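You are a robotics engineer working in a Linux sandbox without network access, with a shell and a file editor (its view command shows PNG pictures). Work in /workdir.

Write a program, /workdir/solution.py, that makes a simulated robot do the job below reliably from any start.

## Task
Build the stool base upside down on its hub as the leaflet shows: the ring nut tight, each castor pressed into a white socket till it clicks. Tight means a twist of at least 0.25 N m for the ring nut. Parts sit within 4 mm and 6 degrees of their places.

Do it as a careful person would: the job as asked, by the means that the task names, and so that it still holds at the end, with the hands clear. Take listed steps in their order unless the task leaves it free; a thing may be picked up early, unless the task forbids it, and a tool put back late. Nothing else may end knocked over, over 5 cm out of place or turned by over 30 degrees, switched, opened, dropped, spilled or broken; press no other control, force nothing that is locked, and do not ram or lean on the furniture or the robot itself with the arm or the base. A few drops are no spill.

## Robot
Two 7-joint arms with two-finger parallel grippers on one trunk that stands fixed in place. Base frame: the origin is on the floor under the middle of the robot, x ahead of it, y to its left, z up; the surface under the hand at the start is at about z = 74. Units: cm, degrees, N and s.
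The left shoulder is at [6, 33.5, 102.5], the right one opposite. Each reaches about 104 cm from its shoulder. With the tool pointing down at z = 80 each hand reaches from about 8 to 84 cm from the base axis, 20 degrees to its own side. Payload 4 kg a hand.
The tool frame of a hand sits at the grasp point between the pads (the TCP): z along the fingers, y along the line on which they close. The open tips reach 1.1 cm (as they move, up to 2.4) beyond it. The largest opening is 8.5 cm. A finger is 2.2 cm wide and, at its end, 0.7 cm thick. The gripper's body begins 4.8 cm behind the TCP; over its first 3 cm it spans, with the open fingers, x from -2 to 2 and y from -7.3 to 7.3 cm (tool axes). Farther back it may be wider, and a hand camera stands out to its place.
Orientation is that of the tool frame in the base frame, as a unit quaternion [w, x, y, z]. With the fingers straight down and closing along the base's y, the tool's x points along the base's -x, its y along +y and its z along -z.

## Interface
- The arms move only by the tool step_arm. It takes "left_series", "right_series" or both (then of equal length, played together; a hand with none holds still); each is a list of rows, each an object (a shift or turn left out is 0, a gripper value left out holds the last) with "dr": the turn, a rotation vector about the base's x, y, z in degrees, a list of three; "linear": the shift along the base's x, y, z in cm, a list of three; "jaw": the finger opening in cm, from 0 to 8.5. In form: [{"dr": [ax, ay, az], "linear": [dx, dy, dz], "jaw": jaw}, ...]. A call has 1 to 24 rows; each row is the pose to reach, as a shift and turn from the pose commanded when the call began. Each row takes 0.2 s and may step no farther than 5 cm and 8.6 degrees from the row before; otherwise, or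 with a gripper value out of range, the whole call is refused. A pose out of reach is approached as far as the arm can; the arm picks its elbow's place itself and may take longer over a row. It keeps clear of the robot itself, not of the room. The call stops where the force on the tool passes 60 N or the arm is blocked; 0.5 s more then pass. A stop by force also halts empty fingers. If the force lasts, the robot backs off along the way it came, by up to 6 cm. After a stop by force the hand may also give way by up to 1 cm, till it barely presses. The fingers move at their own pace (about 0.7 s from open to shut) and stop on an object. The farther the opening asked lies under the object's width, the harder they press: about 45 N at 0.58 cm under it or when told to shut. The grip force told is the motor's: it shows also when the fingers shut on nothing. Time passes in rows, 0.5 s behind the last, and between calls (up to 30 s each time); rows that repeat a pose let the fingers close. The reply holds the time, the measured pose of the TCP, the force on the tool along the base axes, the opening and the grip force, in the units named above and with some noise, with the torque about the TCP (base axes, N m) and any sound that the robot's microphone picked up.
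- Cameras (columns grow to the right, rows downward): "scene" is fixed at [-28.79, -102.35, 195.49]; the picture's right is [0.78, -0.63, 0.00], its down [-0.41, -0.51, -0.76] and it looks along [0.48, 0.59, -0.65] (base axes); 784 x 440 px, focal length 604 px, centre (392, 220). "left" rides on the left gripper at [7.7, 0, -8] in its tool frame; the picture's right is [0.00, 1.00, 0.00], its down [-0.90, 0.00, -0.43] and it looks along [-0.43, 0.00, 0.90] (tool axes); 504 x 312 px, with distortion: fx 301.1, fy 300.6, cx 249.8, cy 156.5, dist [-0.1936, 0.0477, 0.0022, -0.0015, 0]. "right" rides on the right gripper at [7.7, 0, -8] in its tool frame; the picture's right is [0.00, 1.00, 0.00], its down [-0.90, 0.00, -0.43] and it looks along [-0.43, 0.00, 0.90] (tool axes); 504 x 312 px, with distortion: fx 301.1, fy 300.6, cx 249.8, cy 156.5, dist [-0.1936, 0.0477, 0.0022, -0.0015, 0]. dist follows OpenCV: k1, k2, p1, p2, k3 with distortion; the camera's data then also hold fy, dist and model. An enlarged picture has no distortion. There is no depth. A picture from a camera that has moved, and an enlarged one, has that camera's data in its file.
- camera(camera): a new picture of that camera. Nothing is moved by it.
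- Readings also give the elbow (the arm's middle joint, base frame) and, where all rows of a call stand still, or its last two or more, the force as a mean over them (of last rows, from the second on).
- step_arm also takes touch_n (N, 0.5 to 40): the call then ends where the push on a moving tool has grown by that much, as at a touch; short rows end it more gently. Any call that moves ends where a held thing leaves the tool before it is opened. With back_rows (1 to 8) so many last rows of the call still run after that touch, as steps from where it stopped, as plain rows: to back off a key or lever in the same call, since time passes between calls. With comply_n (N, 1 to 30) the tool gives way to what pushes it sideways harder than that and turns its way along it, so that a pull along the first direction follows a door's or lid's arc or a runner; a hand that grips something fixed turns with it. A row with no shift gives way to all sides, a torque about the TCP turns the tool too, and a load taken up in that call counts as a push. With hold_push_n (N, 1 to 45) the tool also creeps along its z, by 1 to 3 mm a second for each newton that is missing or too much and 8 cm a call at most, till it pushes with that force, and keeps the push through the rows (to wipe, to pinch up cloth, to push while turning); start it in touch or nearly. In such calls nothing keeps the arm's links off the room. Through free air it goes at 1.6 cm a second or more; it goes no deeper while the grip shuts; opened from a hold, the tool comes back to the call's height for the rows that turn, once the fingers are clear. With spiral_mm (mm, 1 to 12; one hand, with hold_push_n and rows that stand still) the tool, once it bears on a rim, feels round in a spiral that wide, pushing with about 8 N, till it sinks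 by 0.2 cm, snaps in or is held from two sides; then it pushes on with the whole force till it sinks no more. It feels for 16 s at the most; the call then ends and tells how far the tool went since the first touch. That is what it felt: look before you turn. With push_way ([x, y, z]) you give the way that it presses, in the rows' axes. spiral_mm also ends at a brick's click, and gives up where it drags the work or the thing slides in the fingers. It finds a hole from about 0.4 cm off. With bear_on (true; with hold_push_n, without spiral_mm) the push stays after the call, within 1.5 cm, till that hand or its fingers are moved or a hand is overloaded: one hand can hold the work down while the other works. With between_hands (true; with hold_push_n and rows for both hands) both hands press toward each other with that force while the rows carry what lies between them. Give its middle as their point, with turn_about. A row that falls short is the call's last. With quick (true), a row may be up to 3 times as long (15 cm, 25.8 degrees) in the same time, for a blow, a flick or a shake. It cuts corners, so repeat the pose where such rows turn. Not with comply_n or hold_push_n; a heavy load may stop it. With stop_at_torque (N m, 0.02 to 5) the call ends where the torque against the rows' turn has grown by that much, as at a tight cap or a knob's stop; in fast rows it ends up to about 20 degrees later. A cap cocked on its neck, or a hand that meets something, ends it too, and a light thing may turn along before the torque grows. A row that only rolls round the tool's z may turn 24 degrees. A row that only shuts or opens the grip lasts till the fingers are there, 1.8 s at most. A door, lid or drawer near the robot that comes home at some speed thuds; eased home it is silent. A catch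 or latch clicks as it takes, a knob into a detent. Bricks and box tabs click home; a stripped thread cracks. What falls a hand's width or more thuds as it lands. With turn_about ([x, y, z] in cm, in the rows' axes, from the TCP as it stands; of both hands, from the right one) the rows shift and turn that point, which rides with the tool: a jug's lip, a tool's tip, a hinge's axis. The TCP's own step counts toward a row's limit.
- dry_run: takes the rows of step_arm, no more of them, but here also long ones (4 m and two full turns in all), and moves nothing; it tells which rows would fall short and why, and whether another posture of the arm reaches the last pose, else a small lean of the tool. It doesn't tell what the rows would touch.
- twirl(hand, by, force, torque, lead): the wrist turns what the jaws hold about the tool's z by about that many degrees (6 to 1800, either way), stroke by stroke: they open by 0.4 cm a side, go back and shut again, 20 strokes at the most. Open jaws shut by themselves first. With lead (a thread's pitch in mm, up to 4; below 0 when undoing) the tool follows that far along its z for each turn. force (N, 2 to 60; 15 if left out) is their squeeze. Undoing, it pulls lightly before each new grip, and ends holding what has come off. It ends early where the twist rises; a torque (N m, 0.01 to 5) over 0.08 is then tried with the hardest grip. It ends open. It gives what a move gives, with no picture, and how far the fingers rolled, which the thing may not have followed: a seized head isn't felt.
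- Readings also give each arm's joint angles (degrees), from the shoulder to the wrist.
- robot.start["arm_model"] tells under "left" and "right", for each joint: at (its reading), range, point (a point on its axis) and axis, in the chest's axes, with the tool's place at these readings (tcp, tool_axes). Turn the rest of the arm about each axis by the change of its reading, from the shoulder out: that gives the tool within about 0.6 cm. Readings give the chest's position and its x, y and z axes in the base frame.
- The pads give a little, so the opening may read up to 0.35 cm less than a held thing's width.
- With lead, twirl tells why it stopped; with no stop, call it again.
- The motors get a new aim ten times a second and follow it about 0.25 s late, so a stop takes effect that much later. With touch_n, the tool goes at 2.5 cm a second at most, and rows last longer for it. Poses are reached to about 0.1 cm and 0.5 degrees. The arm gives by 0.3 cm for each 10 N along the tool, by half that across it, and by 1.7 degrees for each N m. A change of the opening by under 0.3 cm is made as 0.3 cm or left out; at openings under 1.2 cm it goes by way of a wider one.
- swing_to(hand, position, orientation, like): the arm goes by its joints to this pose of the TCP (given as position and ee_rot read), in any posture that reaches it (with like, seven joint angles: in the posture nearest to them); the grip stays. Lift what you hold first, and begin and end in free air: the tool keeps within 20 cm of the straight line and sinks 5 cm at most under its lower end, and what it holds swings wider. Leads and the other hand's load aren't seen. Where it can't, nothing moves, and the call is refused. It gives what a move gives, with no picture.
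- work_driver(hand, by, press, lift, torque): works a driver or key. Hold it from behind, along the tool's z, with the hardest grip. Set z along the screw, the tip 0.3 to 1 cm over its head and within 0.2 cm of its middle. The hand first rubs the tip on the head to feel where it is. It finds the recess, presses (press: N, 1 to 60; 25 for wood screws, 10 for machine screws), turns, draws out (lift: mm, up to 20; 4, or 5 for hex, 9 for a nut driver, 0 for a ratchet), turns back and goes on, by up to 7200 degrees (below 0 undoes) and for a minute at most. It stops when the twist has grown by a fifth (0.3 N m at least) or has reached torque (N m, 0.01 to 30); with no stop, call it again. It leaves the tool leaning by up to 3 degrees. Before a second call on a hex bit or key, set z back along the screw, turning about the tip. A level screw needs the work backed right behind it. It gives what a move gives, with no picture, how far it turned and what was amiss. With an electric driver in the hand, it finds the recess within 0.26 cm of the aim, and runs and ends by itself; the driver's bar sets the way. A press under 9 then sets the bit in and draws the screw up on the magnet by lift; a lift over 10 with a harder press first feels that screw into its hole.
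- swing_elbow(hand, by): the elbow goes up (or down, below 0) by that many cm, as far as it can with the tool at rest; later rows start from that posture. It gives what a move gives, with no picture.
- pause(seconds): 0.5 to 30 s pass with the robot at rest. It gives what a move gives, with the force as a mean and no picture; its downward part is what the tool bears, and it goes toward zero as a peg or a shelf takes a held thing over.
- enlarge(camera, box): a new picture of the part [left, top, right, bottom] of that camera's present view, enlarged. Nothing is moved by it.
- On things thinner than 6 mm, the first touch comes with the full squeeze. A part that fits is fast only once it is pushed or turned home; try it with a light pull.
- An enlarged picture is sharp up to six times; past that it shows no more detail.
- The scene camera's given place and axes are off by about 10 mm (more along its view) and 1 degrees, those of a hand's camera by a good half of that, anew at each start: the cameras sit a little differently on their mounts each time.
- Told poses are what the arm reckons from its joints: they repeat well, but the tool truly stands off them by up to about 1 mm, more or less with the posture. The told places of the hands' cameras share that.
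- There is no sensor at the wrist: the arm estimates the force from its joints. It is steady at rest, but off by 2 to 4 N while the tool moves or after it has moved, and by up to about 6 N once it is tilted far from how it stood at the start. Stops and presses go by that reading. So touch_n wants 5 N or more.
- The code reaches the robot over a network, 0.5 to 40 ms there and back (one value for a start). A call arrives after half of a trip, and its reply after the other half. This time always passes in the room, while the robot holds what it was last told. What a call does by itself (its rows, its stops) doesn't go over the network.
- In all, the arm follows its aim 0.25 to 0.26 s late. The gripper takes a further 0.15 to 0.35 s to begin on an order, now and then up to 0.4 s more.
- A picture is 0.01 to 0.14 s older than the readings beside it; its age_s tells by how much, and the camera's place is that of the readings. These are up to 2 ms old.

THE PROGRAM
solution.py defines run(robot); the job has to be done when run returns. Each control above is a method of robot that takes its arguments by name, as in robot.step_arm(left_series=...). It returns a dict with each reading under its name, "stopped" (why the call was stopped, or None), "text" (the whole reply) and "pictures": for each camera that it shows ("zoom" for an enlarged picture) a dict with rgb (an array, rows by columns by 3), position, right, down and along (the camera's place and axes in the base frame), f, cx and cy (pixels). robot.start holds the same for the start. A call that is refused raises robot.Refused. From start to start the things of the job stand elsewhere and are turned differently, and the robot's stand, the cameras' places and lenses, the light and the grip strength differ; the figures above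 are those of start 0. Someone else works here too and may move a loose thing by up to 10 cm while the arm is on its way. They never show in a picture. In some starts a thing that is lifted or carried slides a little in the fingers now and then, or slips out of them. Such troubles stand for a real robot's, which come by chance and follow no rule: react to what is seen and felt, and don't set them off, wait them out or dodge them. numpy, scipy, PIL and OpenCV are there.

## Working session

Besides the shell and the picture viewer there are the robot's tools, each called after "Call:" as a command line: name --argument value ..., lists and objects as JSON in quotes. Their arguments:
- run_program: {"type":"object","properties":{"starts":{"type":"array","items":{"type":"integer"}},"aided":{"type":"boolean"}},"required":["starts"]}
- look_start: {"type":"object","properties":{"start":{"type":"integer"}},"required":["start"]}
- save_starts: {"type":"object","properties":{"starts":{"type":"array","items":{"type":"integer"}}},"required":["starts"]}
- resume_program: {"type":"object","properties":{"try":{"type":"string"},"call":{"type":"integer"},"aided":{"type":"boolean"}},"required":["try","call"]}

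Start 0 reads:
time_s: 0.0
left_position: [42.74, 16.94, 106.63]
left_ee_rot: [0.0, 0.0, 1.0, 0.0]
left_force: [0.0, 0.0, 0.0]
left_moment: [0.0, 0.0, 0.0]
left_finger_gap: 8.52
left_gripper_force: 0.1
left_joint angles: [2.9, 14.7, -26.9, 87.4, 6.7, 79.5, 149.7]
left_elbow: [16.39, 33.13, 143.31]
right_position: [49.4, -22.68, 101.63]
right_ee_rot: [0.0, 0.0, 1.0, 0.0]
right_force: [0.0, 0.0, 0.0]
right_moment: [0.0, 0.0, 0.0]
right_finger_gap: 8.52
right_gripper_force: 0.0
right_joint angles: [-24.0, 32.5, -61.7, 85.7, 28.8, 79.0, 140.5]
right_elbow: [25.88, -42.81, 138.3]
chest position: [-0.0, -0.01, 102.46]
chest axes: [[1.0, 0.0, 0.0], [0.0, 1.0, 0.0], [0.0, 0.0, 1.0]]
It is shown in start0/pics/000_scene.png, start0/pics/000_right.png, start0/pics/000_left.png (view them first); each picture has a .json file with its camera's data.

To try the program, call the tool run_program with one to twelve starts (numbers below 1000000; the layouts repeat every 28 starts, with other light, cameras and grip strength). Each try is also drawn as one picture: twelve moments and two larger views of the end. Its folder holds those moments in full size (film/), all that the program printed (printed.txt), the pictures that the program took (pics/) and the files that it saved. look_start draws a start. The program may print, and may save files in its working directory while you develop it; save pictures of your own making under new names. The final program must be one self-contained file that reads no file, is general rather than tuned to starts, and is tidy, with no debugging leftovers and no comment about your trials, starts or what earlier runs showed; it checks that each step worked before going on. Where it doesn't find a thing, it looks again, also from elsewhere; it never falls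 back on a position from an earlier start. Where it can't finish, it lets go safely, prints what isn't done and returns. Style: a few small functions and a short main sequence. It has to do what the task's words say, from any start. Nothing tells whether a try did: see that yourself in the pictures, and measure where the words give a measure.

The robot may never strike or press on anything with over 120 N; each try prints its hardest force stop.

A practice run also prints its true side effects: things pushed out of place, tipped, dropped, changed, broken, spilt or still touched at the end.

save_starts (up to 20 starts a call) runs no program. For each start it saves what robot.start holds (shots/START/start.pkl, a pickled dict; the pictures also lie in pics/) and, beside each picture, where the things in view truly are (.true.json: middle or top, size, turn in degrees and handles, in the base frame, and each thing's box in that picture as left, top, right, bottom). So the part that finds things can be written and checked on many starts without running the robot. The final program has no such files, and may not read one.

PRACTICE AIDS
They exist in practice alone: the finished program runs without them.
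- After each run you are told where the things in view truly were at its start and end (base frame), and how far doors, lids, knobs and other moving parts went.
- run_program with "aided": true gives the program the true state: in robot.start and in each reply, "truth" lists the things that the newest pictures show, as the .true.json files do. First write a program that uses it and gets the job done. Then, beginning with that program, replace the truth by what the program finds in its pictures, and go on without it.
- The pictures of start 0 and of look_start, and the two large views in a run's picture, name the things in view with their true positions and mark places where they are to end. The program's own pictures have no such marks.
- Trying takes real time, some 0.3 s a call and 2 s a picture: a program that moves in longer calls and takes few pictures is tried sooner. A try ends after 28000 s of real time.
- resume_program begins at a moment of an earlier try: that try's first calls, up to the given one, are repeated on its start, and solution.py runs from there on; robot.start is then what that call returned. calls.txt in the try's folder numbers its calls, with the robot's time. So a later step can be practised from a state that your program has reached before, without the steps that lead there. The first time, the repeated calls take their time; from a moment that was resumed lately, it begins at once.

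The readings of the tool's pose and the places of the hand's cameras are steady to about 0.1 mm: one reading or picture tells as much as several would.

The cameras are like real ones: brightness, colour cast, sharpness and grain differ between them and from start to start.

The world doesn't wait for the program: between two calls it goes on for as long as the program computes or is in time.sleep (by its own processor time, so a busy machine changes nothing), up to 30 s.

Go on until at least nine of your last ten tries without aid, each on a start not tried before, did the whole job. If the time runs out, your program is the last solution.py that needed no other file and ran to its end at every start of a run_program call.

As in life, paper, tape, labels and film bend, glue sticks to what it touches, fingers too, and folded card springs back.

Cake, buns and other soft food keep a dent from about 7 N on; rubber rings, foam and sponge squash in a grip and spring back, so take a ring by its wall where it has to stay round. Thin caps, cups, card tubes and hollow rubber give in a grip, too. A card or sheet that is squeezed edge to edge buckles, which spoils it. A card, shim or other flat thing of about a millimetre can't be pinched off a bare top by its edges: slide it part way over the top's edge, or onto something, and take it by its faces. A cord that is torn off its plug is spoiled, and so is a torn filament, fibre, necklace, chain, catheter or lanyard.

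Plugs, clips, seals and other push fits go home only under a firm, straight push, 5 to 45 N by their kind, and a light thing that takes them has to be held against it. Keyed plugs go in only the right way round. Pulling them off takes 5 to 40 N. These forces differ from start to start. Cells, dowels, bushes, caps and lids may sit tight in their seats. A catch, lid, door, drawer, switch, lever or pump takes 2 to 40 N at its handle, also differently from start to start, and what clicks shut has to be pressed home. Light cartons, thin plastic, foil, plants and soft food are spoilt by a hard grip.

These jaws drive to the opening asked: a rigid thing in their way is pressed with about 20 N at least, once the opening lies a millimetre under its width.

```bash
cd /workdir; ls -laR . | head -50; cat start0/pics/*.json
```

```text
.:
total 16
drwxr-xr-x  4 agent agent 4096 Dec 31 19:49 .
drwxr-xr-x 22 root  root  4096 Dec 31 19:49 ..
drwxr-xr-x  2 agent agent 4096 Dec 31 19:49 pics
drwxr-xr-x  3 agent agent 4096 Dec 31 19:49 start0

./pics:
total 8
drwxr-xr-x 2 agent agent 4096 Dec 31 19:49 .
drwxr-xr-x 4 agent agent 4096 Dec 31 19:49 ..

./start0:
total 12
drwxr-xr-x 3 agent agent 4096 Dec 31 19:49 .
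drwxr-xr-x 4 agent agent 4096 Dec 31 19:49 ..
drwxr-xr-x 2 agent agent 4096 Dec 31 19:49 pics

./start0/pics:
total 956
drwxr-xr-x 2 agent agent   4096 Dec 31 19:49 .
drwxr-xr-x 3 agent agent   4096 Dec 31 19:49 ..
-rw-r--r-- 1 agent agent    270 Jan  1  1970 000_left.json
-rw-r--r-- 1 agent agent 202781 Jan  1  1970 000_left.png
-rw-r--r-- 1 agent agent    271 Jan  1  1970 000_right.json
-rw-r--r-- 1 agent agent 248971 Jan  1  1970 000_right.png
-rw-r--r-- 1 agent agent    198 Jan  1  1970 000_scene.json
-rw-r--r-- 1 agent agent 501177 Jan  1  1970 000_scene.png
{"position": [35.07, 16.92, 114.65], "right": [0.0006, 1.0, 0.0018], "down": [0.9024, -0.0013, 0.431], "along": [0.431, 0.0014, -0.9024], "f": 301.1, "cx": 249.8, "cy": 156.5, "fy": 300.6, "dist": [-0.1936, 0.0477, 0.0022, -0.0015, 0], "model": "radial", "age_s": 0.094}{"position": [41.73, -22.8, 109.56], "right": [0.0015, 1.0, 0.0018], "down": [0.9022, -0.0021, 0.4312], "along": [0.4312, 0.001, -0.9022], "f": 301.1, "cx": 249.8, "cy": 156.5, "fy": 300.6, "dist": [-0.1936, 0.0477, 0.0022, -0.0015, 0], "model": "radial", "age_s": 0.109}{"position": [-28.79, -102.35, 195.49], "right": [0.7766, -0.6299, 0.0], "down": [-0.4103, -0.5059, -0.7587], "along": [0.478, 0.5893, -0.6514], "f": 604.4, "cx": 392.0, "cy": 220.0, "age_s": 0.099}
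```

View /workdir/start0/pics/000_scene.png

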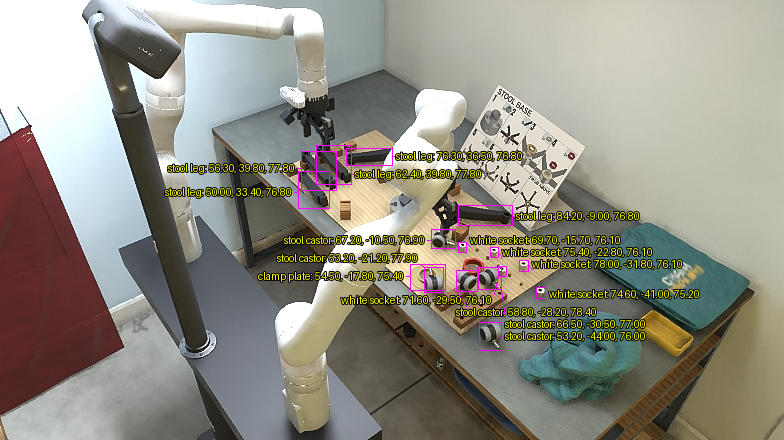

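View /workdir/start0/pics/000_right.png

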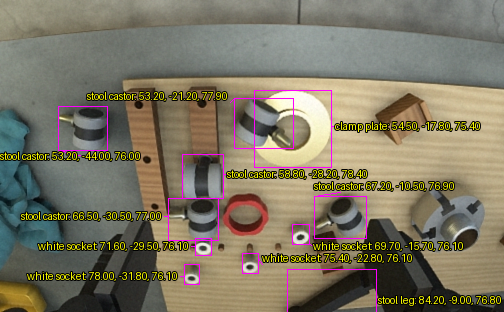

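View /workdir/start0/pics/000_left.png

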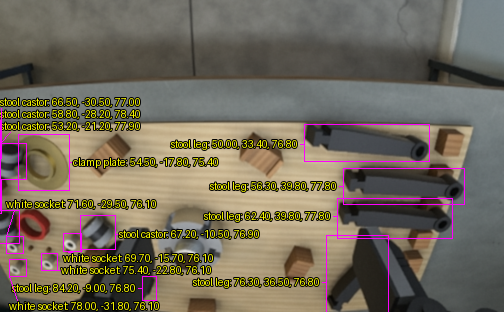

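Call:
save_starts --starts '[0,1,2,3,4,5,6,7,8,9,10,11,12,13,14,15,16,17,18,19]'

```text
shots/0: start.pkl, pics/000_scene.true.json, pics/000_right.true.json, pics/000_left.true.json
shots/1: start.pkl, pics/000_scene.true.json, pics/000_right.true.json, pics/000_left.true.json
shots/2: start.pkl, pics/000_scene.true.json, pics/000_right.true.json, pics/000_left.true.json
shots/3: start.pkl, pics/000_scene.true.json, pics/000_right.true.json, pics/000_left.true.json
shots/4: start.pkl, pics/000_scene.true.json, pics/000_right.true.json, pics/000_left.true.json
shots/5: start.pkl, pics/000_scene.true.json, pics/000_right.true.json, pics/000_left.true.json
shots/6: start.pkl, pics/000_scene.true.json, pics/000_right.true.json, pics/000_left.true.json
shots/7: start.pkl, pics/000_scene.true.json, pics/000_right.true.json, pics/000_left.true.json
shots/8: start.pkl, pics/000_scene.true.json, pics/000_right.true.json, pics/000_left.true.json
shots/9: start.pkl, pics/000_scene.true.json, pics/000_right.true.json, pics/000_left.true.json
shots/10: start.pkl, pics/000_scene.true.json, pics/000_right.true.json, pics/000_left.true.json
shots/11: start.pkl, pics/000_scene.true.json, pics/000_right.true.json, pics/000_left.true.json
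shots/12: start.pkl, pics/000_scene.true.json, pics/000_right.true.json, pics/000_left.true.json
shots/13: start.pkl, pics/000_scene.true.json, pics/000_right.true.json, pics/000_left.true.json
shots/14: start.pkl, pics/000_scene.true.json, pics/000_right.true.json, pics/000_left.true.json
shots/15: start.pkl, pics/000_scene.true.json, pics/000_right.true.json, pics/000_left.true.json
shots/16: start.pkl, pics/000_scene.true.json, pics/000_right.true.json, pics/000_left.true.json
shots/17: start.pkl, pics/000_scene.true.json, pics/000_right.true.json, pics/000_left.true.json
shots/18: start.pkl, pics/000_scene.true.json, pics/000_right.true.json, pics/000_left.true.json
shots/19: start.pkl, pics/000_scene.true.json, pics/000_right.true.json, pics/000_left.true.json
```

```bash
cd /workdir; ls; nproc; free -g; python3 -c "import cv2, scipy, numpy; print(cv2.__version__, scipy.__version__, numpy.__version__)"; python3 --version; pip list 2>/dev/null | head -50
```

```text
pics
shots
start0
2
               total        used        free      shared  buff/cache   available
Mem:               3           0           3           0           0           3
Swap:              0           0           0
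4.12.0 1.16.1 2.3.5
Python 3.13.15
```

```bash
cd /workdir; ls shots/0 shots/0/pics; cat shots/0/pics/000_scene.true.json; echo; cat shots/0/pics/000_right.true.json; echo; python3 -c "
import pickle
d=pickle.load(open('shots/0/start.pkl','rb'))
for k,v in d.items():
    if k=='pictures':
        for c,p in v.items(): print(c,{a:(b.shape if hasattr(b,'shape') and a=='rgb' else b) for a,b in p.items()})
    else: print(k,':',v)
"; python3 -m pip list 2>/dev/null; which gcc g++ cc
```

```text
shots/0:
pics
start.pkl

shots/0/pics:
000_left.json
000_left.png
000_left.true.json
000_right.json
000_right.png
000_right.true.json
000_scene.json
000_scene.png
000_scene.true.json
{"time_s": 0.0, "things": [{"name": "stool leg", "centre": [50.0, 33.4, 76.8], "size": [17.5, 3.0, 5.8], "yaw": 82.0, "tilt": 11, "foot_top_z": [72.3, 81.4], "box": [298, 171, 329, 208]}, {"name": "white socket", "centre": [69.7, -15.7, 76.1], "size": [2.3, 2.2, 2.4], "yaw": -155.0, "tilt": 0, "foot_top_z": [74.9, 77.3], "box": [458, 242, 466, 252]}, {"name": "stool leg", "centre": [56.3, 39.8, 77.8], "size": [17.5, 3.0, 5.8], "yaw": 90.0, "tilt": 0, "foot_top_z": [74.9, 80.7], "box": [301, 151, 336, 190]}, {"name": "white socket", "centre": [75.4, -22.8, 76.1], "size": [2.3, 2.2, 2.4], "yaw": 99.0, "tilt": 0, "foot_top_z": [74.9, 77.3], "box": [490, 247, 498, 257]}, {"name": "stool leg", "centre": [62.4, 39.8, 77.8], "size": [17.5, 3.0, 5.8], "yaw": 90.0, "tilt": 0, "foot_top_z": [74.9, 80.7], "box": [316, 145, 351, 184]}, {"name": "white socket", "centre": [71.6, -29.5, 76.1], "size": [2.3, 2.2, 2.4], "yaw": 0.0, "tilt": 0, "foot_top_z": [74.9, 77.3], "box": [498, 266, 506, 276]}, {"name": "stool leg", "centre": [76.3, 36.5, 76.8], "size": [17.5, 3.0, 5.8], "yaw": 156.0, "tilt": 11, "foot_top_z": [72.3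, 81.4], "box": [346, 148, 392, 165]}, {"name": "white socket", "centre": [74.6, -41.0, 75.2], "size": [2.3, 2.2, 2.4], "yaw": 146.0, "tilt": 0, "foot_top_z": [74.0, 76.4], "box": [536, 287, 545, 298]}, {"name": "stool leg", "centre": [84.2, -9.0, 76.8], "size": [17.5, 3.0, 5.8], "yaw": -50.0, "tilt": 11, "foot_top_z": [72.3, 81.4], "box": [458, 205, 512, 225]}, {"name": "white socket", "centre": [78.0, -31.8, 76.1], "size": [2.3, 2.2, 2.4], "yaw": 65.0, "tilt": 0, "foot_top_z": [74.9, 77.3], "box": [519, 260, 528, 271]}, {"name": "clamp plate", "centre": [54.5, -17.8, 75.4], "size": [10.0, 10.0, 1.1], "yaw": -90.0, "tilt": 0, "foot_top_z": [74.9, 76.0], "box": [410, 264, 445, 290]}, {"name": "stool castor", "centre": [53.2, -44.0, 76.0], "size": [4.2, 4.2, 6.6], "yaw": 79.0, "tilt": 95, "foot_top_z": [73.6, 78.4], "box": [479, 322, 501, 350]}, {"name": "stool castor", "centre": [53.2, -21.2, 77.9], "size": [4.2, 4.2, 6.6], "yaw": -116.0, "tilt": 135, "foot_top_z": [74.1, 81.7], "box": [424, 267, 443, 292]}, {"name": "stool castor", "centre": [67.2, -10.5, 76.9], "size": [4.2, 4.2, 6.6], "yaw": 118.0, "tilt": 95, "foot_top_z": [74.5, 79.3], "box": [431, 229, 455, 248]}, {"name": "stool castor", "centre": [58.8, -28.2, 78.4], "size": [4.2, 4.2, 6.6], "yaw": 0.0, "tilt": 2, "foot_top_z": [75.0, 81.8], "box": [456, 270, 477, 291]}, {"name": "stool castor", "centre": [66.5, -30.5, 77.0], "size": [4.2, 4.2, 6.6], "yaw": 87.0, "tilt": 102, "foot_top_z": [74.3, 79.8], "box": [478, 267, 501, 289]}]}
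{"time_s": 0.0, "things": [{"name": "stool leg", "centre": [50.0, 33.4, 76.8], "size": [17.5, 3.0, 5.8], "yaw": 82.0, "tilt": 11, "foot_top_z": [72.3, 81.4]}, {"name": "white socket", "centre": [69.7, -15.7, 76.1], "size": [2.3, 2.2, 2.4], "yaw": -155.0, "tilt": 0, "foot_top_z": [74.9, 77.3], "box": [292, 224, 309, 244]}, {"name": "stool leg", "centre": [56.3, 39.8, 77.8], "size": [17.5, 3.0, 5.8], "yaw": 90.0, "tilt": 0, "foot_top_z": [74.9, 80.7]}, {"name": "white socket", "centre": [75.4, -22.8, 76.1], "size": [2.3, 2.2, 2.4], "yaw": 99.0, "tilt": 0, "foot_top_z": [74.9, 77.3], "box": [242, 253, 258, 273]}, {"name": "stool leg", "centre": [62.4, 39.8, 77.8], "size": [17.5, 3.0, 5.8], "yaw": 90.0, "tilt": 0, "foot_top_z": [74.9, 80.7]}, {"name": "white socket", "centre": [71.6, -29.5, 76.1], "size": [2.3, 2.2, 2.4], "yaw": 0.0, "tilt": 0, "foot_top_z": [74.9, 77.3], "box": [195, 238, 211, 255]}, {"name": "stool leg", "centre": [76.3, 36.5, 76.8], "size": [17.5, 3.0, 5.8], "yaw": 156.0, "tilt": 11, "foot_top_z": [72.3, 81.4]}, {"name": "white socket", "centre": [74.6, -41.0, 75.2], "size": [2.3, 2.2, 2.4], "yaw": 146.0, "tilt": 0, "foot_top_z": [74.0, 76.4]}, {"name": "stool leg", "centre": [84.2, -9.0, 76.8], "size": [17.5, 3.0, 5.8], "yaw": -50.0, "tilt": 11, "foot_top_z": [72.3, 81.4], "box": [287, 269, 376, 330]}, {"name": "white socket", "centre": [78.0, -31.8, 76.1], "size": [2.3, 2.2, 2.4], "yaw": 65.0, "tilt": 0, "foot_top_z": [74.9, 77.3], "box": [184, 264, 199, 284]}, {"name": "clamp plate", "centre": [54.5, -17.8, 75.4], "size": [10.0, 10.0, 1.1], "yaw": -90.0, "tilt": 0, "foot_top_z": [74.9, 76.0], "box": [254, 90, 331, 167]}, {"name": "stool castor", "centre": [53.2, -44.0, 76.0], "size": [4.2, 4.2, 6.6], "yaw": 79.0, "tilt": 95, "foot_top_z": [73.6, 78.4],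 "box": [58, 106, 107, 150]}, {"name": "stool castor", "centre": [53.2, -21.2, 77.9], "size": [4.2, 4.2, 6.6], "yaw": -116.0, "tilt": 135, "foot_top_z": [74.1, 81.7], "box": [234, 98, 293, 148]}, {"name": "stool castor", "centre": [67.2, -10.5, 76.9], "size": [4.2, 4.2, 6.6], "yaw": 118.0, "tilt": 95, "foot_top_z": [74.5, 79.3], "box": [314, 196, 366, 238]}, {"name": "stool castor", "centre": [58.8, -28.2, 78.4], "size": [4.2, 4.2, 6.6], "yaw": 0.0, "tilt": 2, "foot_top_z": [75.0, 81.8], "box": [182, 154, 223, 198]}, {"name": "stool castor", "centre": [66.5, -30.5, 77.0], "size": [4.2, 4.2, 6.6], "yaw": 87.0, "tilt": 102, "foot_top_z": [74.3, 79.8], "box": [168, 198, 218, 240]}]}
stopped : None
text : time_s: 0.0
left_position: [42.74, 16.94, 106.63]
left_ee_rot: [0.0, 0.0, 1.0, 0.0]
left_force: [0.0, 0.0, 0.0]
left_moment: [0.0, 0.0, 0.0]
left_finger_gap: 8.52
left_gripper_force: 0.1
left_joint angles: [2.9, 14.7, -26.9, 87.4, 6.7, 79.5, 149.7]
left_elbow: [16.39, 33.13, 143.31]
right_position: [49.4, -22.68, 101.63]
right_ee_rot: [0.0, 0.0, 1.0, 0.0]
right_force: [0.0, 0.0, 0.0]
right_moment: [0.0, 0.0, 0.0]
right_finger_gap: 8.52
right_gripper_force: 0.0
right_joint angles: [-24.0, 32.5, -61.7, 85.7, 28.8, 79.0, 140.5]
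right_elbow: [25.88, -42.81, 138.3]
chest position: [-0.0, -0.01, 102.46]
chest axes: [[1.0, 0.0, 0.0], [0.0, 1.0, 0.0], [0.0, 0.0, 1.0]]
time_s : 0.0
left_position : [42.74, 16.94, 106.63]
left_ee_rot : [0.0, 0.0, 1.0, 0.0]
left_force : [0.0, 0.0, 0.0]
left_moment : [0.0, 0.0, 0.0]
left_finger_gap : 8.52
left_gripper_force : 0.1
left_joint angles : [2.9, 14.7, -26.9, 87.4, 6.7, 79.5, 149.7]
left_elbow : [16.39, 33.13, 143.31]
right_position : [49.4, -22.68, 101.63]
right_ee_rot : [0.0, 0.0, 1.0, 0.0]
right_force : [0.0, 0.0, 0.0]
right_moment : [0.0, 0.0, 0.0]
right_finger_gap : 8.52
right_gripper_force : 0.0
right_joint angles : [-24.0, 32.5, -61.7, 85.7, 28.8, 79.0, 140.5]
right_elbow : [25.88, -42.81, 138.3]
chest position : [-0.0, -0.01, 102.46]
chest axes : [[1.0, 0.0, 0.0], [0.0, 1.0, 0.0], [0.0, 0.0, 1.0]]
scene {'position': array([ -28.79, -102.35,  195.49]), 'right': array([ 0.7766, -0.6299,  0.    ]), 'down': array([-0.4103, -0.5059, -0.7587]), 'along': array([ 0.478 ,  0.5893, -0.6514]), 'f': 604.4, 'cx': 392.0, 'cy': 220.0, 'age_s': 0.099, 'rgb': (440, 784, 3)}
right {'position': array([ 41.73, -22.8 , 109.56]), 'right': array([0.0015, 1.    , 0.0018]), 'down': array([ 0.9022, -0.0021,  0.4312]), 'along': array([ 0.4312,  0.001 , -0.9022]), 'f': 301.1, 'cx': 249.8, 'cy': 156.5, 'fy': 300.6, 'dist': array([-0.1936,  0.0477,  0.0022, -0.0015,  0.    ]), 'model': 'radial', 'age_s': 0.109, 'rgb': (312, 504, 3)}
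left {'position': array([ 35.07,  16.92, 114.65]), 'right': array([6.0e-04, 1.0e+00, 1.8e-03]), 'down': array([ 0.9024, -0.0013,  0.431 ]), 'along': array([ 0.431 ,  0.0014, -0.9024]), 'f': 301.1, 'cx': 249.8, 'cy': 156.5, 'fy': 300.6, 'dist': array([-0.1936,  0.0477,  0.0022, -0.0015,  0.    ]), 'model': 'radial', 'age_s': 0.094, 'rgb': (312, 504, 3)}
arm_model : {'left': {'at': [2.93, 14.65, -26.86, 87.45, 6.71, 79.49, 149.73], 'range': [[-175.0, 175.0], [-126.0, 126.0], [-175.0, 175.0], [2.0, 145.0], [-175.0, 175.0], [-117.0, 117.0], [-175.0, 175.0]], 'point': [[6.0, 33.0, -12.84], [6.03, 33.54, 0.0], [11.37, 33.9, 20.35], [16.38, 33.08, 40.78], [33.78, 22.2, 37.05], [42.76, 16.93, 35.12], [42.76, 16.93, 18.38]], 'axis': [[0.0, 0.0, -1.0], [0.0511, 0.9987, 0.0], [0.2526, -0.0129, 0.9675], [0.4821, 0.8686, -0.1143], [0.8493, -0.4954, -0.1823], [0.5039, 0.8637, 0.0005], [0.0003, 0.0005, -1.0]], 'slides': [False, False, False, False, False, False, False], 'tcp': [42.76, 16.93, 4.17], 'tool_axes': [[-1.0, -0.0002, -0.0003], [-0.0002, 1.0, 0.0005], [0.0003, 0.0005, -1.0]]}, 'right': {'at': [-24.0, 32.52, -61.72, 85.68, 28.84, 78.97, 140.51], 'range': [[-175.0, 175.0], [-126.0, 126.0], [-175.0, 175.0], [2.0, 145.0], [-175.0, 175.0], [-117.0, 117.0], [-175.0, 175.0]], 'point': [[6.0, -33.0, -12.84], [5.78, -33.49, 0.0], [15.85, -38.67, 17.74], [25.88, -42.81, 35.78], [41.37, -29.34, 32.11], [49.39, -22.72, 30.09], [49.39, -22.7, 13.35]], 'axis': [[0.0, 0.0, 1.0], [0.4068, 0.9135, 0.0], [-0.4911, 0.2187, -0.8432], [-0.4856, 0.7349, 0.4734], [-0.7581, -0.6237, 0.1905], [-0.6353, 0.7722, -0.0001], [-0.0007, -0.0004, 1.0]], 'slides': [False, False, False, False, False, False, False], 'tcp': [49.4, -22.69, -0.86], 'tool_axes': [[-1.0, 0.0008, -0.0007], [0.0008, 1.0, 0.0004], [0.0007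, 0.0004, -1.0]]}}which: no gcc in (/usr/local/sbin:/usr/local/bin:/usr/sbin:/usr/bin:/sbin:/bin)
which: no g++ in (/usr/local/sbin:/usr/local/bin:/usr/sbin:/usr/bin:/sbin:/bin)
which: no cc in (/usr/local/sbin:/usr/local/bin:/usr/sbin:/usr/bin:/sbin:/bin)
```

```bash
cd /workdir; cat > solution.py <<'EOF'
import numpy as np
from PIL import Image

def run(robot):
    r = robot.enlarge(camera="scene", box=[460, 75, 600, 235])
    print(r["text"])
    r = robot.enlarge(camera="scene", box=[475, 85, 545, 155])
    r = robot.enlarge(camera="scene", box=[520, 115, 590, 185])
    r = robot.enlarge(camera="scene", box=[462, 135, 532, 205])
    r = robot.enlarge(camera="scene", box=[500, 160, 575, 235])
    r = robot.enlarge(camera="scene", box=[280, 120, 420, 240])
    r = robot.enlarge(camera="scene", box=[400, 210, 560, 360])
    r = robot.enlarge(camera="left", box=[150, 190, 250, 290])
    r = robot.enlarge(camera="left", box=[300, 110, 480, 250])
    r = robot.enlarge(camera="right", box=[400, 170, 504, 270])
    r = robot.enlarge(camera="right", box=[160, 80, 380, 290])
    print(r["text"])
    print({k: v for k, v in r["pictures"]["zoom"].items() if k != "rgb"}, r["pictures"]["zoom"]["rgb"].shape)
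EOF
```

```text
(no output)
```

Call:
run_program --starts '[0]' --aided true

```text
start 0: the program ran to its end; ended at 0 s after 11 calls; force stops 0; side effects: none; picture: runs/002_start0/film.png
truly, at the start (base frame, cm): stool leg middle [50.0, 33.4, 76.8], turned 82.0 degrees; white socket middle [69.7, -15.7, 76.1], turned -155.0 degrees; stool leg middle [56.3, 39.8, 77.8], turned 90.0 degrees; white socket middle [75.4, -22.8, 76.1], turned 99.0 degrees; stool leg middle [62.4, 39.8, 77.8], turned 90.0 degrees; white socket middle [71.6, -29.5, 76.1], turned 0.0 degrees; stool leg middle [76.3, 36.5, 76.8], turned 156.0 degrees; white socket middle [74.6, -41.0, 75.2], turned 146.0 degrees; stool leg middle [84.2, -9.0, 76.8], turned -50.0 degrees; white socket middle [78.0, -31.8, 76.1], turned 65.0 degrees; clamp plate middle [54.5, -17.8, 75.4], turned -90.0 degrees; stool castor middle [53.2, -44.0, 76.0], turned 79.0 degrees; stool castor middle [53.2, -21.2, 77.9], turned -116.0 degrees; stool castor middle [67.2, -10.5, 76.9], turned 118.0 degrees; stool castor middle [58.8, -28.2, 78.4], turned 0.0 degrees; stool castor middle [66.5, -30.5, 77.0], turned 87.0 degrees
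truly, at the end (base frame, cm): stool leg middle [50.0, 33.4, 76.8], turned 82.0 degrees; white socket middle [69.7, -15.7, 76.1], turned -155.0 degrees; stool leg middle [56.3, 39.8, 77.8], turned 90.0 degrees; white socket middle [75.4, -22.8, 76.1], turned 99.0 degrees; stool leg middle [62.4, 39.8, 77.8], turned 90.0 degrees; white socket middle [71.6, -29.5, 76.1], turned 0.0 degrees; stool leg middle [76.3, 36.5, 76.8], turned 156.0 degrees; white socket middle [74.6, -41.0, 75.2], turned 146.0 degrees; stool leg middle [84.2, -9.0, 76.8], turned -50.0 degrees; white socket middle [78.0, -31.8, 76.1], turned 65.0 degrees; clamp plate middle [54.5, -17.8, 75.4], turned -90.0 degrees; stool castor middle [53.2, -44.0, 76.0], turned 79.0 degrees; stool castor middle [53.2, -21.2, 77.9], turned -116.0 degrees; stool castor middle [67.2, -10.5, 76.9], turned 118.0 degrees; stool castor middle [58.8, -28.2, 78.4], turned 0.0 degrees; stool castor middle [66.5, -30.5, 77.0], turned 87.0 degrees
2.75 times; it has an f, cx and cy of its own
1.39 times; it has an f, cx and cy of its own
{'position': array([ 41.73, -22.8 , 109.55]), 'right': array([0.0016, 1.    , 0.002 ]), 'down': array([ 0.9023, -0.0022,  0.431 ]), 'along': array([ 0.431 ,  0.0012, -0.9023]), 'f': 417.1, 'cx': 219.7, 'cy': 112.3, 'age_s': 0.117} (313, 504, 3)
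```

```bash
cd /workdir; ls -R runs/002_start0; cat runs/002_start0/calls.txt
```

```text
runs/002_start0:
calls.txt
film
film.png
pics
printed.txt
solution.py

runs/002_start0/film:
00_0s.png
01_0s.png
02_0s.png
03_0s.png
04_0s.png
05_0s.png
06_0s.png
07_0s.png
08_0s.png
09_0s.png
10_0s.png
11_0s.png

runs/002_start0/pics:
000_left.json
000_left.png
000_right.json
000_right.png
000_scene.json
000_scene.png
001_zoom.json
001_zoom.png
002_zoom.json
002_zoom.png
003_zoom.json
003_zoom.png
004_zoom.json
004_zoom.png
005_zoom.json
005_zoom.png
006_zoom.json
006_zoom.png
007_zoom.json
007_zoom.png
008_zoom.json
008_zoom.png
009_zoom.json
009_zoom.png
010_zoom.json
010_zoom.png
011_zoom.json
011_zoom.png
1 0.0 s enlarge
2 0.1 s enlarge
3 0.1 s enlarge
4 0.1 s enlarge
5 0.2 s enlarge
6 0.2 s enlarge
7 0.2 s enlarge
8 0.3 s enlarge
9 0.3 s enlarge
10 0.3 s enlarge
11 0.3 s enlarge
```

View /workdir/runs/002_start0/film.png

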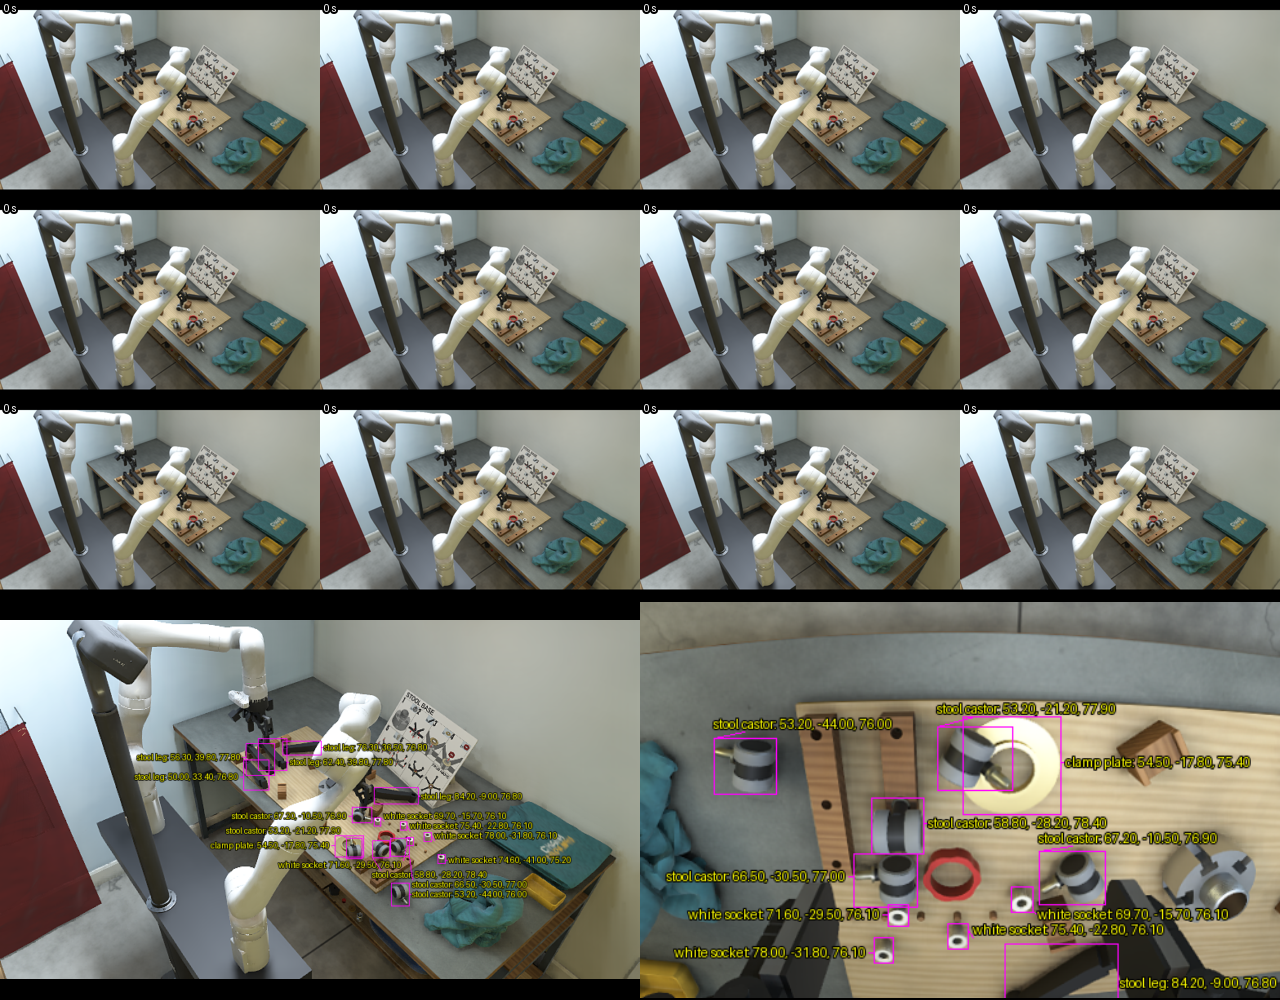

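View /workdir/runs/002_start0/pics/001_zoom.png

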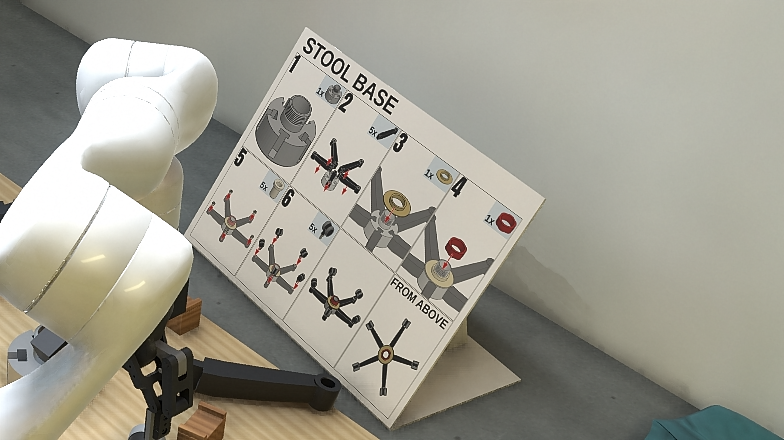

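```bash
cd /workdir; cat > mont.py <<'EOF'
import sys
from PIL import Image, ImageDraw
def mont(files, out, cols=2, scale=1.0):
    ims=[Image.open(f).convert('RGB') for f in files]
    ims=[i.resize((int(i.width*scale),int(i.height*scale)),Image.LANCZOS) for i in ims]
    w=max(i.width for i in ims);h=max(i.height for i in ims)
    rows=(len(ims)+cols-1)//cols
    M=Image.new('RGB',(w*cols,h*rows))
    d=ImageDraw.Draw(M)
    for k,i in enumerate(ims):
        M.paste(i,((k%cols)*w,(k//cols)*h)); d.text(((k%cols)*w+3,(k//cols)*h+3),'/'.join(files[k].split('/')[-3:]),fill=(255,255,0))
    M.save(out)
if __name__=='__main__':
    mont(sys.argv[4:],sys.argv[1],int(sys.argv[2]),float(sys.argv[3]))
EOF
mkdir -p v; P=runs/002_start0/pics; python3 mont.py v/a.png 2 1 $P/00[2-5]_zoom.png;  python3 mont.py v/b.png 2 1 $P/00[6-9]_zoom.png $P/01[01]_zoom.png
```

```text
(no output)
```

View /workdir/v/a.png

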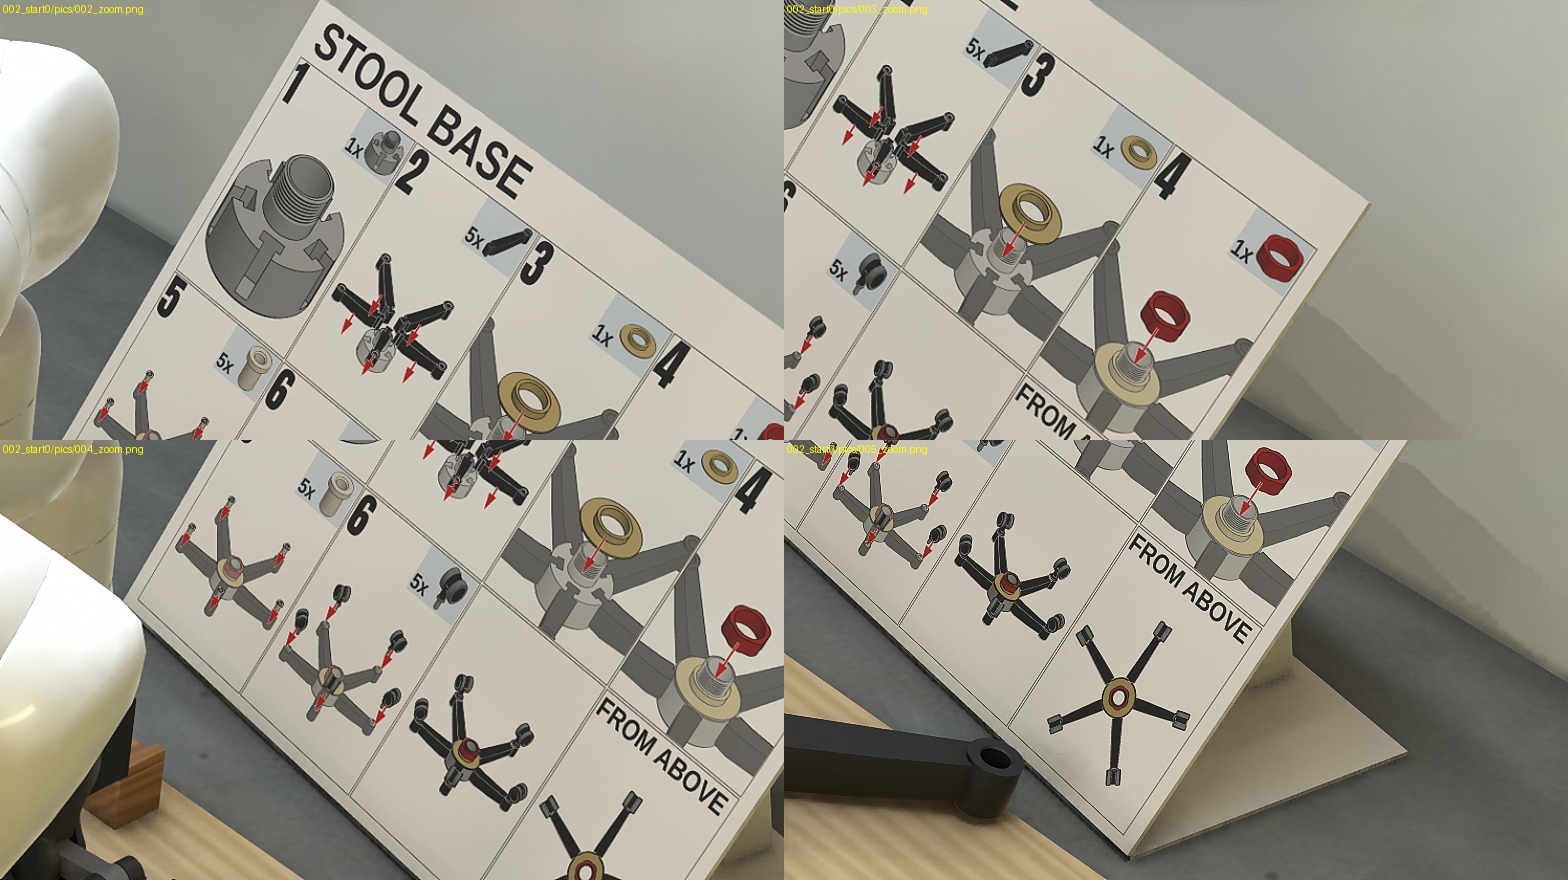

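View /workdir/v/b.png

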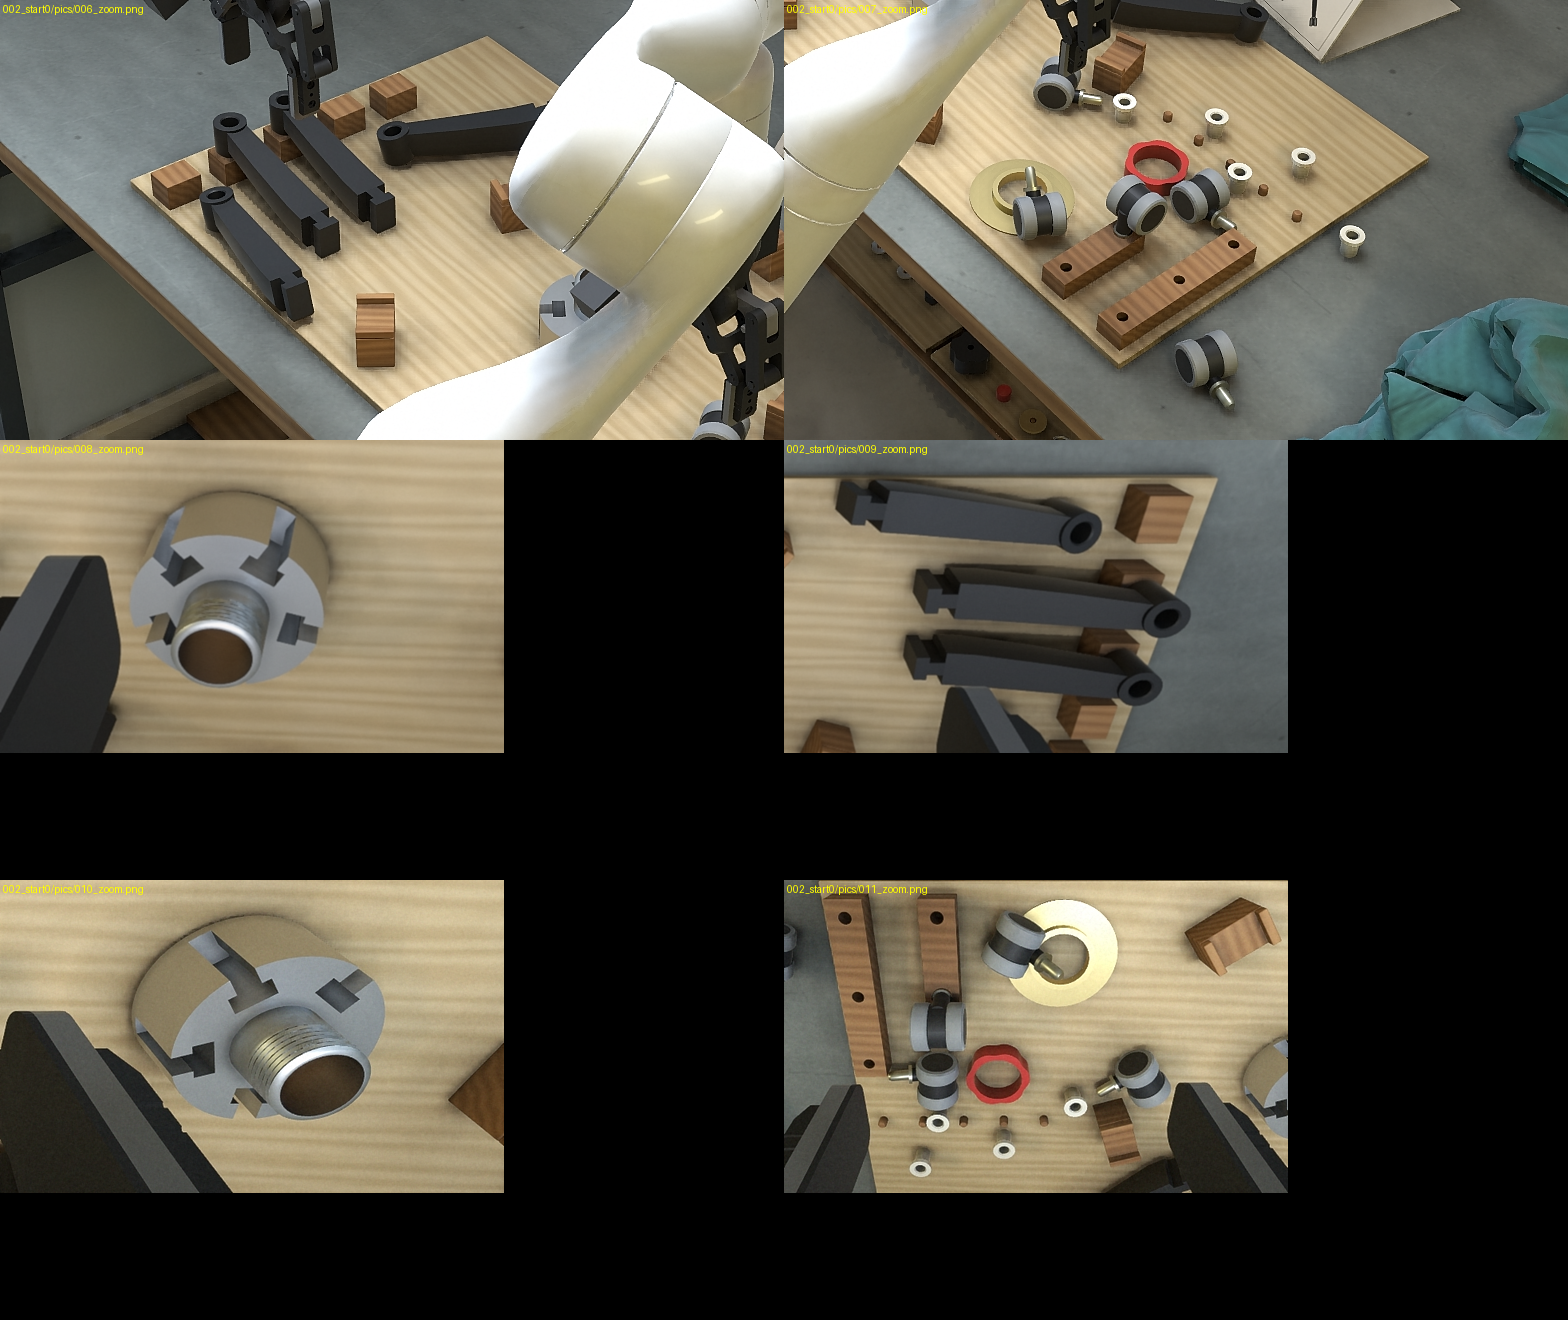

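Call:
save_starts --starts '[28,29,30,31,32,33,34,35]'

```text
shots/28: start.pkl, pics/000_scene.true.json, pics/000_right.true.json, pics/000_left.true.json
shots/29: start.pkl, pics/000_scene.true.json, pics/000_right.true.json, pics/000_left.true.json
shots/30: start.pkl, pics/000_scene.true.json, pics/000_right.true.json, pics/000_left.true.json
shots/31: start.pkl, pics/000_scene.true.json, pics/000_right.true.json, pics/000_left.true.json
shots/32: start.pkl, pics/000_scene.true.json, pics/000_right.true.json, pics/000_left.true.json
shots/33: start.pkl, pics/000_scene.true.json, pics/000_right.true.json, pics/000_left.true.json
shots/34: start.pkl, pics/000_scene.true.json, pics/000_right.true.json, pics/000_left.true.json
shots/35: start.pkl, pics/000_scene.true.json, pics/000_right.true.json, pics/000_left.true.json
```

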